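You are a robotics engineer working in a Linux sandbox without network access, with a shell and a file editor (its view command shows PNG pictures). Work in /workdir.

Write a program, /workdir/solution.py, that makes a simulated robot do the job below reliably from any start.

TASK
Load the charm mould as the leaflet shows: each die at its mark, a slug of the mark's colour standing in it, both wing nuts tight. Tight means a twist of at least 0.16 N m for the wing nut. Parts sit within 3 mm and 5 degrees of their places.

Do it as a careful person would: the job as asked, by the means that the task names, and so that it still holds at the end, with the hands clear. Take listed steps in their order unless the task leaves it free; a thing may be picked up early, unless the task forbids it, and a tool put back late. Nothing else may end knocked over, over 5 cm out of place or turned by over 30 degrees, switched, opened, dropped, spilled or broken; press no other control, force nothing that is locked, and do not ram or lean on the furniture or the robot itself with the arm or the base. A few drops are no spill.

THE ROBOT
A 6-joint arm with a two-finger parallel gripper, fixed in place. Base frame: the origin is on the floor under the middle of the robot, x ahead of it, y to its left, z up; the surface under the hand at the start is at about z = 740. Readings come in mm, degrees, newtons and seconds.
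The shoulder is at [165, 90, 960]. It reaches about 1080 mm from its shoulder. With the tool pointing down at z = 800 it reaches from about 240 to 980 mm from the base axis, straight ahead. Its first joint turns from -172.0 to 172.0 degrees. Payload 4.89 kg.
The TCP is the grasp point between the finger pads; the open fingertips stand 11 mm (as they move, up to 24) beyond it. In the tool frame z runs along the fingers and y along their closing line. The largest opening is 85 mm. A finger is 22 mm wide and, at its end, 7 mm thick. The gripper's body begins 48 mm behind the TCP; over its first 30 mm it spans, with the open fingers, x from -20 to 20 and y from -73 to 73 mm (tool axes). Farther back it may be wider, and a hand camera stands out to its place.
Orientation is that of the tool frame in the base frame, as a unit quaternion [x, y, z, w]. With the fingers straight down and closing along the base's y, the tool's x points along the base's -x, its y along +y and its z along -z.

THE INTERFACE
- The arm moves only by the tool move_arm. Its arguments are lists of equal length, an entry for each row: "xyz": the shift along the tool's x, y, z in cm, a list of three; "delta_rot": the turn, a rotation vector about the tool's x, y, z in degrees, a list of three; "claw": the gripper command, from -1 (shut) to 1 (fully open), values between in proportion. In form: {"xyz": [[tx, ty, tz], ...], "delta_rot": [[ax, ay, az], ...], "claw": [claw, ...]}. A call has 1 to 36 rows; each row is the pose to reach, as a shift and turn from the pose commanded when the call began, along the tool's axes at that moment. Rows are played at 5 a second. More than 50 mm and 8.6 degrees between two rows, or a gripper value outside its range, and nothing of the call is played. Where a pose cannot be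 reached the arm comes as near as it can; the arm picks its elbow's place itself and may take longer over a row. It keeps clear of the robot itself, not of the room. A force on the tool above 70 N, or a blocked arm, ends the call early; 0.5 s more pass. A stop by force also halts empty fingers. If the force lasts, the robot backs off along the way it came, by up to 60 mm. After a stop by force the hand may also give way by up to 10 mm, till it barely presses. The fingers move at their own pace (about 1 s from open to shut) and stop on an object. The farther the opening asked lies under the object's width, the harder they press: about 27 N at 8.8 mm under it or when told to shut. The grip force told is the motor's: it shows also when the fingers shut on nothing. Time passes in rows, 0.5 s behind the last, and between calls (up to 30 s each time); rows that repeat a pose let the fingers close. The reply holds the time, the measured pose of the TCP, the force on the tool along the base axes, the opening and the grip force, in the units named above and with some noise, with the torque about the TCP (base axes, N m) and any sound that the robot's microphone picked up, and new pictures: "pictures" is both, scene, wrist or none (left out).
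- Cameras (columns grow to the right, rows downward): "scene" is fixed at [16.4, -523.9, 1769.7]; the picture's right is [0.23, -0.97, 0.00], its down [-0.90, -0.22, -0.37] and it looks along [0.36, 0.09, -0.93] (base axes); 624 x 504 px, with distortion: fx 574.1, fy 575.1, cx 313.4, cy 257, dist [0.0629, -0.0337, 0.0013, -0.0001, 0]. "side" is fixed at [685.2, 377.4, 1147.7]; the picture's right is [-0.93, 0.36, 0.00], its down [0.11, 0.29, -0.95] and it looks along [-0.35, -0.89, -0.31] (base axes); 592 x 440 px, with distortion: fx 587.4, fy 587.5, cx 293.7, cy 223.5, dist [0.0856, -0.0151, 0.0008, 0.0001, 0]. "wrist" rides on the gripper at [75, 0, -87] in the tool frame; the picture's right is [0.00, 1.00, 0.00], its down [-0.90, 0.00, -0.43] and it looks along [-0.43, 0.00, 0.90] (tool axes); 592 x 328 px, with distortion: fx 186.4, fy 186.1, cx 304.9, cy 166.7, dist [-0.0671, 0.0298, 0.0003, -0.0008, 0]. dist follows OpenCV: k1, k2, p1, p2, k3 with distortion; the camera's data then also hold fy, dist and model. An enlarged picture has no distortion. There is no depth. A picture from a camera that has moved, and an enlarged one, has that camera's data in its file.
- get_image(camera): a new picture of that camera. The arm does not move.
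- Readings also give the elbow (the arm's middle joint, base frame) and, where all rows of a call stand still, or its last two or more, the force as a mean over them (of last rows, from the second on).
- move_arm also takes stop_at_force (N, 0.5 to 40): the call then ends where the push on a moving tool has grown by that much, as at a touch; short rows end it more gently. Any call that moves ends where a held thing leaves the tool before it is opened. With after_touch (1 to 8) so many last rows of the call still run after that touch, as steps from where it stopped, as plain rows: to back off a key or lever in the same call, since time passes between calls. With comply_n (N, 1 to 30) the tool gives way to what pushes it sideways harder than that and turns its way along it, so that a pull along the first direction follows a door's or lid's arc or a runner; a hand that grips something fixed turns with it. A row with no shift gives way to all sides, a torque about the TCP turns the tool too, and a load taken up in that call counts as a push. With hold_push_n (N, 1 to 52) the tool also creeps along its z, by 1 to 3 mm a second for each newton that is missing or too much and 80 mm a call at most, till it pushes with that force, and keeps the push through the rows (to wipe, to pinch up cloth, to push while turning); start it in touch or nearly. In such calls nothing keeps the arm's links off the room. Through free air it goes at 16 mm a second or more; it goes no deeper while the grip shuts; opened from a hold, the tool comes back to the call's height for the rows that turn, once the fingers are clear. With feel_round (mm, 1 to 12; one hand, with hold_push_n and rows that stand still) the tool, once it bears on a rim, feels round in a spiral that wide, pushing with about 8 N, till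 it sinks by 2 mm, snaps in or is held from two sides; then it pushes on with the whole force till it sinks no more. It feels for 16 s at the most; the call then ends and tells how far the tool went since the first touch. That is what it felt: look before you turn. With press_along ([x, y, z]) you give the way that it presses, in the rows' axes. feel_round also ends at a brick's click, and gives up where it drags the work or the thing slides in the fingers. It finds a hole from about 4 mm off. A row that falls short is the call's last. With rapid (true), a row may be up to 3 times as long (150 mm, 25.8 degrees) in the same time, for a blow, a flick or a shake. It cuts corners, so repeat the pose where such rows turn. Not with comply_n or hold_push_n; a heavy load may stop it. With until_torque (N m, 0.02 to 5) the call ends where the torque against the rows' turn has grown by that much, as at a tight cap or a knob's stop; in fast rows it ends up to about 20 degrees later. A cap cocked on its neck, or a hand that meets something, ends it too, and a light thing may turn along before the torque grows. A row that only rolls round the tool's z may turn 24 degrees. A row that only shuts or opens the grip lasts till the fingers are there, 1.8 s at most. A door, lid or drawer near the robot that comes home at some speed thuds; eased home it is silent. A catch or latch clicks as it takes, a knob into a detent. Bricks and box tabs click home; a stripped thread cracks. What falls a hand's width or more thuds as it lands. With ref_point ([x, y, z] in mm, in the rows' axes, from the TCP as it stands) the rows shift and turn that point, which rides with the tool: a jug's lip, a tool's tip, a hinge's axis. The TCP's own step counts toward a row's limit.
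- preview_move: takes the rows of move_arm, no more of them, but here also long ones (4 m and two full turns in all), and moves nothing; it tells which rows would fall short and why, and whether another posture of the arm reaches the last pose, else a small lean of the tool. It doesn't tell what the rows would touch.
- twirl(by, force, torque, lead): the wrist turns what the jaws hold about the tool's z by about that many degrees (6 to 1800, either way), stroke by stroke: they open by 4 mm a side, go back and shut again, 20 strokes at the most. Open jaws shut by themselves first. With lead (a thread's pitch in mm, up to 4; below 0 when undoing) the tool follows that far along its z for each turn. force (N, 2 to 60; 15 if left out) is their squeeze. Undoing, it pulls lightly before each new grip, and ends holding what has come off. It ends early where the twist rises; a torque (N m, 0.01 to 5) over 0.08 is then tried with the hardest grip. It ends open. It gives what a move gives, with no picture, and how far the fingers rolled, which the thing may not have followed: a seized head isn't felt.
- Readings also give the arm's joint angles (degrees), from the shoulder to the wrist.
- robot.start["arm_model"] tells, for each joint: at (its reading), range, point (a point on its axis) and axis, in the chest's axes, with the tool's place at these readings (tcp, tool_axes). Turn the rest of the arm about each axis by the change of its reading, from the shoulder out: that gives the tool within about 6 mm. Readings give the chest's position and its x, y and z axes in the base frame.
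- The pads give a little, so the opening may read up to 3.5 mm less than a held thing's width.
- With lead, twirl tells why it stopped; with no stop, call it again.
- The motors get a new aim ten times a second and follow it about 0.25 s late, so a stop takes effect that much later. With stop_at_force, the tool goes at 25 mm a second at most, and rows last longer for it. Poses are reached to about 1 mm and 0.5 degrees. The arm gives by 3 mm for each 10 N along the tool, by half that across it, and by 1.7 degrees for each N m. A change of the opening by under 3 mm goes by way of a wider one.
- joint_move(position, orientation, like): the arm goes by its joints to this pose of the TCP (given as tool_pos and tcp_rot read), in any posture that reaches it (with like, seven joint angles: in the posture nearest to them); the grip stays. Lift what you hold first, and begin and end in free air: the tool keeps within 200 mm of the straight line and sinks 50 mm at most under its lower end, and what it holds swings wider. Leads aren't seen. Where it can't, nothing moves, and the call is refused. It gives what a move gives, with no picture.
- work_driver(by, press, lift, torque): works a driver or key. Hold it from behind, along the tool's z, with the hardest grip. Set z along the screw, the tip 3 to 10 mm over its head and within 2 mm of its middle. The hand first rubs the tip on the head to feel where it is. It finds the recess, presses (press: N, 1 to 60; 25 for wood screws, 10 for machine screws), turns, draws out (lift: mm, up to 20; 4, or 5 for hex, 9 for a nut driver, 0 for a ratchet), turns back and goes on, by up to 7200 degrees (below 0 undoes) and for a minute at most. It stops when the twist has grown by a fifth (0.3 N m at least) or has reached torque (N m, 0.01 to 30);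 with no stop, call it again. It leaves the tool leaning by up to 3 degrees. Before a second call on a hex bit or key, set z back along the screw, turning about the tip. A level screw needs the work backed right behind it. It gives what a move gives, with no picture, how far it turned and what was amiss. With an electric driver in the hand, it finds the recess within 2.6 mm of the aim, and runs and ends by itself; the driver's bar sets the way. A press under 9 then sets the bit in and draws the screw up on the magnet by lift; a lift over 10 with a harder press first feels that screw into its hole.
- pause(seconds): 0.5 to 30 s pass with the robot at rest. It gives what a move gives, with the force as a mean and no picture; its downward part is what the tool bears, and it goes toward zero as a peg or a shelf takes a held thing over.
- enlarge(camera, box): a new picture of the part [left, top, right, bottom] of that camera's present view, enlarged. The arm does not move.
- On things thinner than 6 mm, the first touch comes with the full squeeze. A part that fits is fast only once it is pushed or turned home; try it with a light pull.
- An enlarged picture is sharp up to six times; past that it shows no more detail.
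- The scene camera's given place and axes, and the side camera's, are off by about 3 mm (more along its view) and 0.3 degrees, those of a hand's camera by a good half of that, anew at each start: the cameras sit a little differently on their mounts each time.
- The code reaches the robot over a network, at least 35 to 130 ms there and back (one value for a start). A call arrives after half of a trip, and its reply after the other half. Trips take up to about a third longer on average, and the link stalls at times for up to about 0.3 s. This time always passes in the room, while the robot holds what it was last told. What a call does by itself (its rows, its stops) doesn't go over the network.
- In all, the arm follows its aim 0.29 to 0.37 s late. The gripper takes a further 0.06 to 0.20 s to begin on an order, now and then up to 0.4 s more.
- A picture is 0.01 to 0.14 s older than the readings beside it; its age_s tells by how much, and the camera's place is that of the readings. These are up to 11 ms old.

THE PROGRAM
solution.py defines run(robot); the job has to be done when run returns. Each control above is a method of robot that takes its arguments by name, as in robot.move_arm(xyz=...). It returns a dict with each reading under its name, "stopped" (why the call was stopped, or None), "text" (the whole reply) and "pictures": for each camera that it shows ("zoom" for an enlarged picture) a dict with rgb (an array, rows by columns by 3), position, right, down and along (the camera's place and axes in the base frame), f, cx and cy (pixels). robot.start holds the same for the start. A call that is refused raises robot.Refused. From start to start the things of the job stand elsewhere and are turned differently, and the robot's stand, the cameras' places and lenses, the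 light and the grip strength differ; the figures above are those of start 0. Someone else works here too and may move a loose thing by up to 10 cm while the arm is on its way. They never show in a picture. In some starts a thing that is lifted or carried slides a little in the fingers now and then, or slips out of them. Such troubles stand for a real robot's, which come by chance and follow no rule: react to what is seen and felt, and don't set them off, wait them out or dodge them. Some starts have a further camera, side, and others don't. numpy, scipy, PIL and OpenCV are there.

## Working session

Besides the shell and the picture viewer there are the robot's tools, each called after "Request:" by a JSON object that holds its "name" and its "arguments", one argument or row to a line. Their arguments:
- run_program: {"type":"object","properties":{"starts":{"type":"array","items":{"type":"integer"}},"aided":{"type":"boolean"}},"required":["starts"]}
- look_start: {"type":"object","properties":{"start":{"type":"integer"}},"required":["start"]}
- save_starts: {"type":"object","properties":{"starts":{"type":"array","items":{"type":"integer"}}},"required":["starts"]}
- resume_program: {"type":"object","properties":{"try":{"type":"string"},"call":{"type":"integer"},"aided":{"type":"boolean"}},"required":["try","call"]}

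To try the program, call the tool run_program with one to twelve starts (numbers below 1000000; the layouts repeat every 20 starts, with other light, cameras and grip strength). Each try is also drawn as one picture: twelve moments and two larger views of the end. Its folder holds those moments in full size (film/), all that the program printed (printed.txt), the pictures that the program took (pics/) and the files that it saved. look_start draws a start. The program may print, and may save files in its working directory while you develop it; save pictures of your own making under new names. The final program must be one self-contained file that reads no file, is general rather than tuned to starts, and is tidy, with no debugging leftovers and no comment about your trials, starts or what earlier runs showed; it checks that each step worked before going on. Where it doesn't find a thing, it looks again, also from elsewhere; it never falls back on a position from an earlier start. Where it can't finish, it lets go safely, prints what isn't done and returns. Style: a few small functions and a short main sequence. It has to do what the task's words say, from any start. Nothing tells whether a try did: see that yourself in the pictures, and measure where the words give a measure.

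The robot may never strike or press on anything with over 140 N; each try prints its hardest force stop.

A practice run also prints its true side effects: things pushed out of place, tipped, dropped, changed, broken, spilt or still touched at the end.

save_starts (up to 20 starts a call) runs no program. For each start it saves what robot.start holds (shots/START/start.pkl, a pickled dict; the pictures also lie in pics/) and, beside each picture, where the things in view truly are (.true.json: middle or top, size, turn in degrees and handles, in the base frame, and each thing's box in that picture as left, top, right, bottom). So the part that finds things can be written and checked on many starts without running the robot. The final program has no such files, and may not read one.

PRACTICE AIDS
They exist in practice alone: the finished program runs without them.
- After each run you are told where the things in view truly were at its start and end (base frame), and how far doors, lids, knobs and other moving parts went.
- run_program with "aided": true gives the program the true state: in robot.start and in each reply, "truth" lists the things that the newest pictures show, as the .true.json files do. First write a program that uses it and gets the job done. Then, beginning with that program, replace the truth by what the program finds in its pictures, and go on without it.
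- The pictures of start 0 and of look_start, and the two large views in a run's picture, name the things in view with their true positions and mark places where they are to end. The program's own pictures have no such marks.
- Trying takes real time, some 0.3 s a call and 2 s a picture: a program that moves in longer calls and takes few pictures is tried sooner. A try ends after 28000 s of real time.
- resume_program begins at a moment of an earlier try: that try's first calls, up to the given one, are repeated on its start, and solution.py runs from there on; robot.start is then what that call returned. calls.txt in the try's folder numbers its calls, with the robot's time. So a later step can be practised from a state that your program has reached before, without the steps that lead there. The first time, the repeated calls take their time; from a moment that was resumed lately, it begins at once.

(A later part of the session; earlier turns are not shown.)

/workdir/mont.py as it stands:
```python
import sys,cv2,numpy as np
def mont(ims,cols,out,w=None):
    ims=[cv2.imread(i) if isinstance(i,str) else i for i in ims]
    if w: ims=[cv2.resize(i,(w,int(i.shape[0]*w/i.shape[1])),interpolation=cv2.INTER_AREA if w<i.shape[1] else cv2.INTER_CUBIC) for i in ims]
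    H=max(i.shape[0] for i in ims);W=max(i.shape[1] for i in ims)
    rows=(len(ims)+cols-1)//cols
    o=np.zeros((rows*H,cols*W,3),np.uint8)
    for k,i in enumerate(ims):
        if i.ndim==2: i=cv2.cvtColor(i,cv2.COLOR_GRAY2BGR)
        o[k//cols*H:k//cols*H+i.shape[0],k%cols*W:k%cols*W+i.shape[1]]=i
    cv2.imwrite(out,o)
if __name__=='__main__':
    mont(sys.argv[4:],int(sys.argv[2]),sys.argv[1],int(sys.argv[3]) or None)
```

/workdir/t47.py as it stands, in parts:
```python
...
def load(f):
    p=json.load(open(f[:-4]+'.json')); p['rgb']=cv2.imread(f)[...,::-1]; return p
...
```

```bash
cd /workdir && ls runs/037_start907/pics | grep png | tail -60 | tr '\n' ' '; echo; sed -n '410,545p' runs/037_start907/calls.txt | cut -c1-220
```

```text
253_zoom.png 255_zoom.png 256_zoom.png 257_zoom.png 259_zoom.png 260_zoom.png 263_zoom.png 264_zoom.png 268_zoom.png 278_zoom.png 289_zoom.png 290_zoom.png 291_zoom.png 292_zoom.png 294_zoom.png 296_zoom.png 299_zoom.png 300_zoom.png 301_zoom.png 303_zoom.png 304_zoom.png 309_zoom.png 318_zoom.png 323_zoom.png 331_zoom.png 332_zoom.png 334_zoom.png 335_zoom.png 339_zoom.png 350_zoom.png 359_zoom.png 360_zoom.png 362_zoom.png 363_zoom.png 367_zoom.png 376_zoom.png 385_zoom.png 394_zoom.png 395_zoom.png 397_zoom.png 398_zoom.png 405_zoom.png 407_zoom.png 409_zoom.png 411_zoom.png 413_zoom.png 415_zoom.png 416_zoom.png 420_zoom.png 531_zoom.png 533_zoom.png 534_zoom.png 539_zoom.png 554_zoom.png 556_zoom.png 557_zoom.png 560_zoom.png 561_zoom.png 565_zoom.png 673_zoom.png 
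410 755.7 s move_arm
411 761.3 s move_arm
412 763.7 s move_arm
413 768.5 s move_arm
414 769.9 s move_arm
415 770.8 s move_arm
416 772.8 s move_arm
417 778.2 s move_arm
418 780.4 s move_arm
419 785.2 s move_arm
420 786.6 s move_arm
421 787.5 s move_arm
422 789.5 s move_arm
423 794.9 s move_arm
424 797.1 s move_arm
425 801.9 s move_arm
426 803.3 s move_arm
427 804.2 s move_arm
428 806.2 s move_arm
429 811.6 s move_arm
430 813.8 s move_arm
431 818.6 s move_arm
432 820.0 s move_arm
433 820.9 s move_arm
434 823.1 s move_arm
435 828.5 s move_arm
436 830.9 s move_arm
437 835.7 s move_arm
438 837.1 s move_arm
439 839.0 s move_arm
440 844.4 s move_arm
441 846.6 s move_arm
442 851.4 s move_arm
443 852.8 s move_arm
444 853.8 s move_arm
445 855.7 s move_arm
446 861.1 s move_arm
447 863.3 s move_arm
448 868.1 s move_arm
449 869.5 s move_arm
450 870.5 s move_arm
451 872.5 s move_arm
452 877.8 s move_arm
453 879.6 s move_arm
454 884.4 s move_arm
455 885.8 s move_arm
456 886.7 s move_arm
457 887.7 s move_arm
458 888.7 s move_arm
459 889.7 s move_arm
460 891.9 s move_arm
461 897.4 s move_arm
462 899.1 s move_arm
463 903.9 s move_arm
464 905.3 s move_arm
465 907.5 s move_arm
466 912.5 s move_arm
467 913.6 s pause
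468 914.7 s pause
469 915.9 s pause
470 916.8 s move_arm
471 918.0 s pause
472 919.1 s pause
473 920.2 s pause
474 922.0 s move_arm
475 923.4 s move_arm
476 924.4 s move_arm
477 927.6 s move_arm
478 927.7 s enlarge
479 930.2 s move_arm
480 930.4 s enlarge
481 939.9 s enlarge
482 944.7 s move_arm
483 950.1 s move_arm
484 951.1 s move_arm
485 951.2 s enlarge
486 953.1 s move_arm
487 954.1 s move_arm
488 955.4 s move_arm
489 957.0 s move_arm
490 959.2 s move_arm
491 960.9 s move_arm
492 965.0 s move_arm
493 971.0 s move_arm
494 973.9 s move_arm
495 975.0 s move_arm
496 976.4 s move_arm
497 977.8 s move_arm
498 979.4 s move_arm
499 983.1 s move_arm
500 983.3 s enlarge
501 985.8 s move_arm
502 985.9 s enlarge
503 996.1 s enlarge
504 1000.3 s move_arm
505 1000.4 s enlarge
506 1009.8 s enlarge
507 1016.9 s move_arm
508 1022.5 s move_arm
509 1023.5 s move_arm
510 1023.6 s enlarge
511 1025.6 s move_arm
512 1026.6 s move_arm
513 1027.9 s move_arm
514 1028.9 s move_arm
515 1030.7 s move_arm
516 1032.0 s move_arm
517 1033.6 s move_arm
518 1036.4 s move_arm
519 1038.4 s move_arm
520 1039.4 s move_arm
521 1040.5 s move_arm
522 1042.3 s move_arm
523 1043.5 s move_arm
524 1046.8 s move_arm
525 1047.7 s move_arm
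526 1048.9 s pause
527 1049.8 s move_arm
528 1051.0 s pause
529 1053.4 s move_arm
530 1058.2 s move_arm
531 1059.5 s move_arm
532 1060.5 s move_arm
533 1062.7 s move_arm
534 1066.5 s move_arm
535 1068.9 s move_arm
536 1073.7 s move_arm
537 1075.0 s move_arm
538 1076.0 s move_arm
539 1078.2 s move_arm
540 1083.6 s move_arm
541 1085.8 s move_arm
542 1090.6 s move_arm
543 1091.9 s move_arm
544 1092.9 s move_arm
545 1094.9 s move_arm
```

View /workdir/runs/037_start907/film.png

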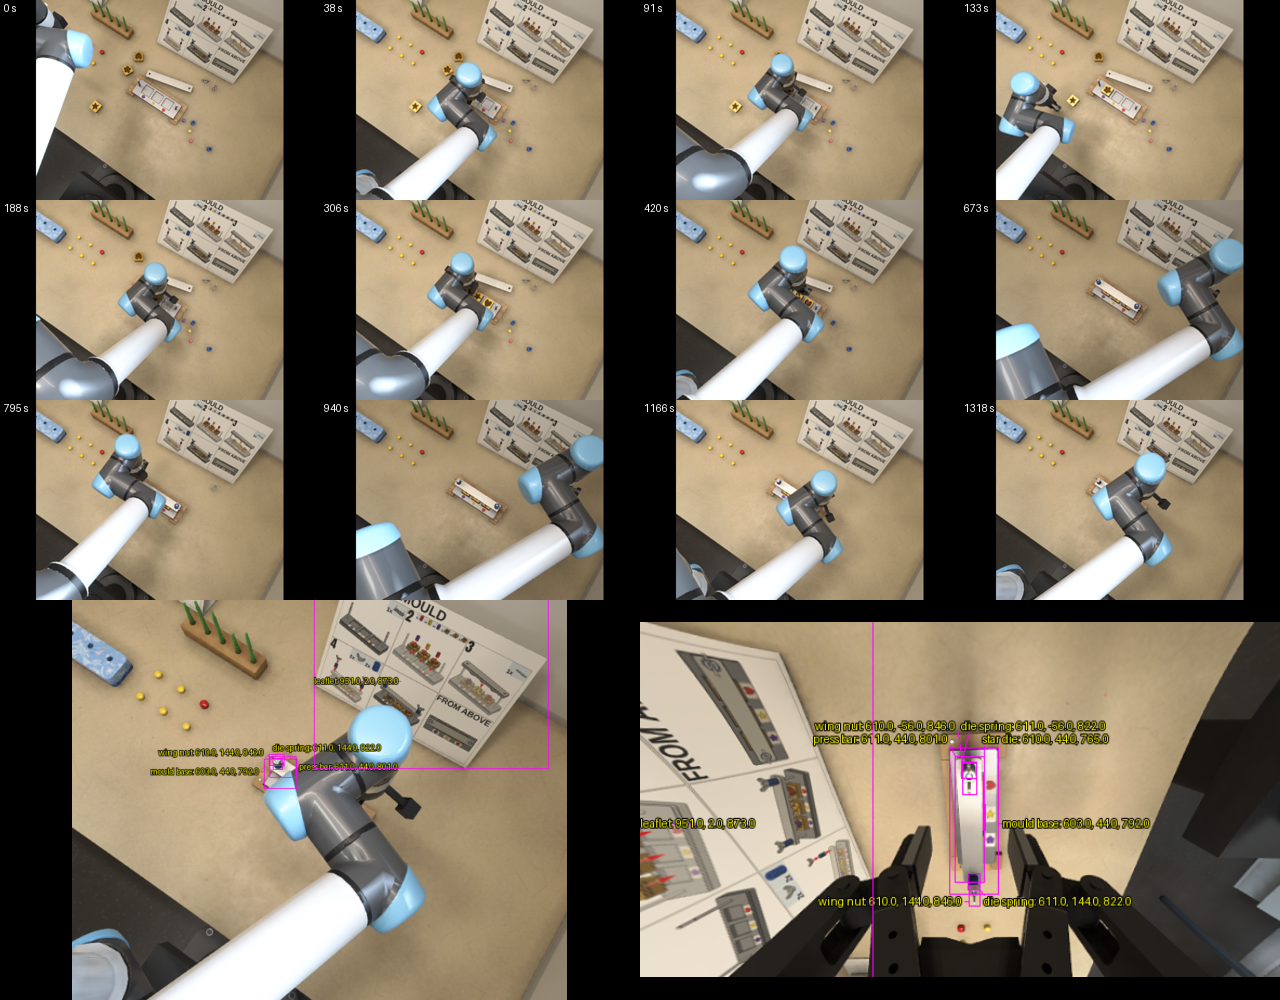

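```bash
cd /workdir && P=runs/037_start907/pics; python3 mont.py v/a.png 4 380 $P/385_zoom.png $P/394_zoom.png $P/395_zoom.png $P/397_zoom.png $P/398_zoom.png $P/405_zoom.png $P/407_zoom.png $P/409_zoom.png $P/411_zoom.png $P/413_zoom.png $P/415_zoom.png $P/416_zoom.png $P/420_zoom.png $P/531_zoom.png $P/533_zoom.png $P/539_zoom.png; for n in 385 394 395 397 398 405 407 409 411 413 415 416 420 531 533 534 539 554 556 557 560 561 565; do python3 -c "
import json,sys
d=json.load(open('$P/${n}_zoom.json'))
print($n,{k:d[k] for k in d if k in ('position','t','along')})"; done; sed -n '340,385p' runs/037_start907/calls.txt | tr '\n' ';'
```

```text
385 {'position': [607.2, 20.9, 942.2], 'along': [0.0078, -0.4343, -0.9008]}
394 {'position': [529.3, 46.0, 1012.7], 'along': [0.4289, -0.0008, -0.9033]}
395 {'position': [529.3, 45.9, 1012.7], 'along': [0.4289, -0.0009, -0.9033]}
397 {'position': [634.7, -186.1, 1116.5], 'along': [0.4287, 0.0015, -0.9034]}
398 {'position': [634.8, -185.9, 1117.4], 'along': [0.4291, 0.0013, -0.9033]}
405 {'position': [638.9, 196.4, 1117.9], 'along': [0.4279, -0.0042, -0.9038]}
407 {'position': [434.6, 194.4, 1116.0], 'along': [0.4327, 0.0017, -0.9016]}
409 {'position': [438.0, -188.1, 1119.3], 'along': [0.4208, -0.0001, -0.9071]}
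411 {'position': [638.3, -183.7, 1119.4], 'along': [0.4331, -0.0023, -0.9013]}
413 {'position': [526.2, 47.5, 1012.7], 'along': [0.4293, -0.0004, -0.9031]}
415 {'position': [635.7, -185.2, 1117.2], 'along': [0.4286, 0.0017, -0.9034]}
416 {'position': [635.7, -185.2, 1117.2], 'along': [0.4289, 0.0015, -0.9033]}
420 {'position': [772.1, -31.7, 893.4], 'along': [0.1918, -0.3866, -0.9021]}
531 {'position': [528.1, 45.5, 1010.3], 'along': [0.4244, -0.001, -0.9054]}
533 {'position': [640.9, -184.8, 1121.8], 'along': [0.4297, -0.0027, -0.903]}
534 {'position': [640.8, -184.5, 1121.9], 'along': [0.4301, -0.0029, -0.9028]}
539 {'position': [697.5, -152.2, 872.7], 'along': [0.6516, 0.0133, -0.7584]}
554 {'position': [529.1, 43.4, 1010.6], 'along': [0.4229, 0.001, -0.9061]}
556 {'position': [633.9, -187.0, 1119.7], 'along': [0.4307, -0.0017, -0.9025]}
557 {'position': [633.9, -186.7, 1119.7], 'along': [0.431, -0.002, -0.9024]}
560 {'position': [435.0, -185.9, 1116.1], 'along': [0.4316, -0.0019, -0.9021]}
561 {'position': [435.2, -185.9, 1116.1], 'along': [0.431, -0.0018, -0.9024]}
565 {'position': [484.1, -87.0, 893.9], 'along': [0.0039, -0.4241, -0.9056]}
340 607.1 s pause;341 611.6 s move_arm;342 612.6 s move_arm;343 613.8 s move_arm;344 615.6 s move_arm;345 617.0 s move_arm;346 618.1 s move_arm;347 621.5 s move_arm;348 621.7 s enlarge;349 622.0 s enlarge;350 624.5 s move_arm;351 624.6 s enlarge;352 634.4 s enlarge;353 640.2 s move_arm;354 645.6 s move_arm;355 647.0 s move_arm;356 648.4 s move_arm;357 651.4 s move_arm;358 651.5 s enlarge;359 653.7 s move_arm;360 653.9 s enlarge;361 656.9 s move_arm;362 657.0 s enlarge;363 659.2 s move_arm;364 659.4 s enlarge;365 661.8 s move_arm;366 661.9 s enlarge;367 664.4 s move_arm;368 664.5 s enlarge;369 673.1 s enlarge;370 679.2 s move_arm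;371 684.7 s move_arm;372 684.8 s enlarge;373 686.9 s move_arm;374 688.2 s move_arm;375 689.2 s move_arm;376 691.0 s move_arm;377 692.3 s move_arm;378 693.9 s move_arm;379 698.7 s move_arm;380 700.6 s move_arm;381 701.8 s move_arm;382 702.8 s move_arm;383 703.8 s move_arm;384 704.7 s move_arm;385 706.1 s move_arm;
```

View /workdir/v/a.png

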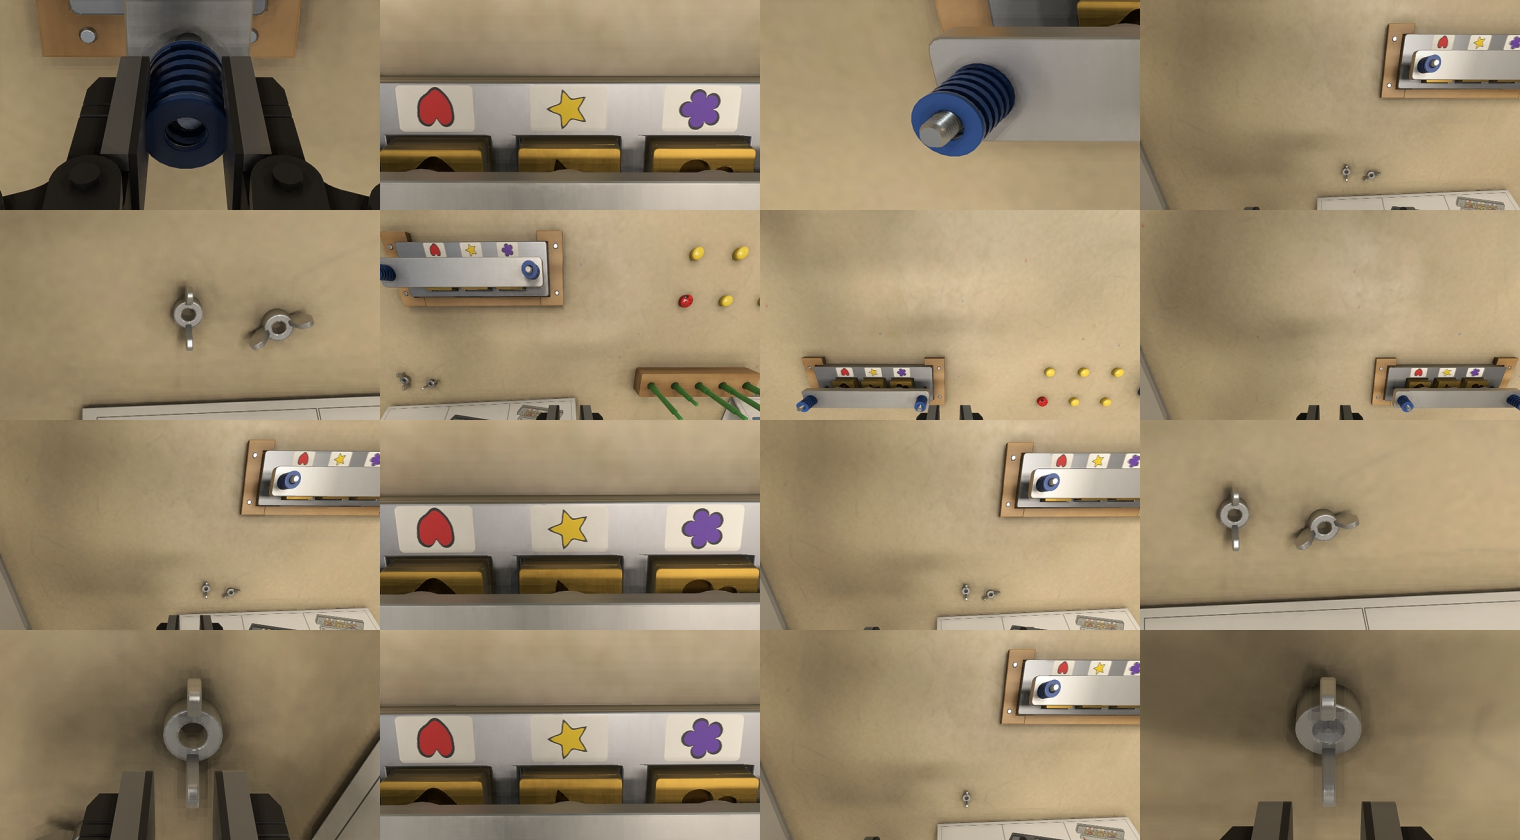

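```bash
cd /workdir && for d in runs/037_start* runs/038_start*; do cmp -s $d/solution.py solution.py && s=same || s=DIFFERENT; echo "== $d ($s)"; cat $d/printed.txt; done
```

```text
== runs/037_start900 (same)
flower die: it is not where it was seen
The mould is loaded and both wing nuts are tight.
== runs/037_start901 (same)
The mould is loaded and both wing nuts are tight.
== runs/037_start902 (same)
The mould is loaded and both wing nuts are tight.
== runs/037_start903 (same)
The mould is loaded and both wing nuts are tight.
== runs/037_start904 (same)
The mould is loaded and both wing nuts are tight.
== runs/037_start905 (same)
The mould is loaded and both wing nuts are tight.
== runs/037_start906 (same)
heart die: it is not where it was seen
The mould is loaded and both wing nuts are tight.
== runs/037_start907 (same)
star die: it is not where it was seen
left wing nut: the hand met something on its way down
The mould is loaded and both wing nuts are tight.
== runs/037_start908 (same)
slug for the star: it slipped out of the fingers
slug for the heart: it slipped out of the fingers
right spring: it is not where it was seen
The mould is loaded and both wing nuts are tight.
== runs/037_start909 (same)
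flower die: it is not where it was seen
flower die: it slipped out of the fingers
The mould is loaded and both wing nuts are tight.
== runs/038_start1010 (same)
The mould is loaded and both wing nuts are tight.
== runs/038_start1011 (same)
The mould is loaded and both wing nuts are tight.
== runs/038_start1012 (same)
The mould is loaded and both wing nuts are tight.
== runs/038_start1013 (same)
star die: it is not where it was seen
The mould is loaded and both wing nuts are tight.
== runs/038_start1014 (same)
The mould is loaded and both wing nuts are tight.
== runs/038_start1015 (same)
heart die: it slipped out of the fingers
slug for the star: it slipped out of the fingers
right wing nut: it is not where it was seen
right wing nut: it slipped out of the fingers
The mould is loaded and both wing nuts are tight.
== runs/038_start1016 (same)
The mould is loaded and both wing nuts are tight.
== runs/038_start1017 (same)
The mould is loaded and both wing nuts are tight.
== runs/038_start1018 (same)
flower die: it slipped out of the fingers
The mould is loaded and both wing nuts are tight.
== runs/038_start1019 (same)
left spring: it slipped out of the fingers
right wing nut: it is not where it was seen
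The mould is loaded and both wing nuts are tight.
```

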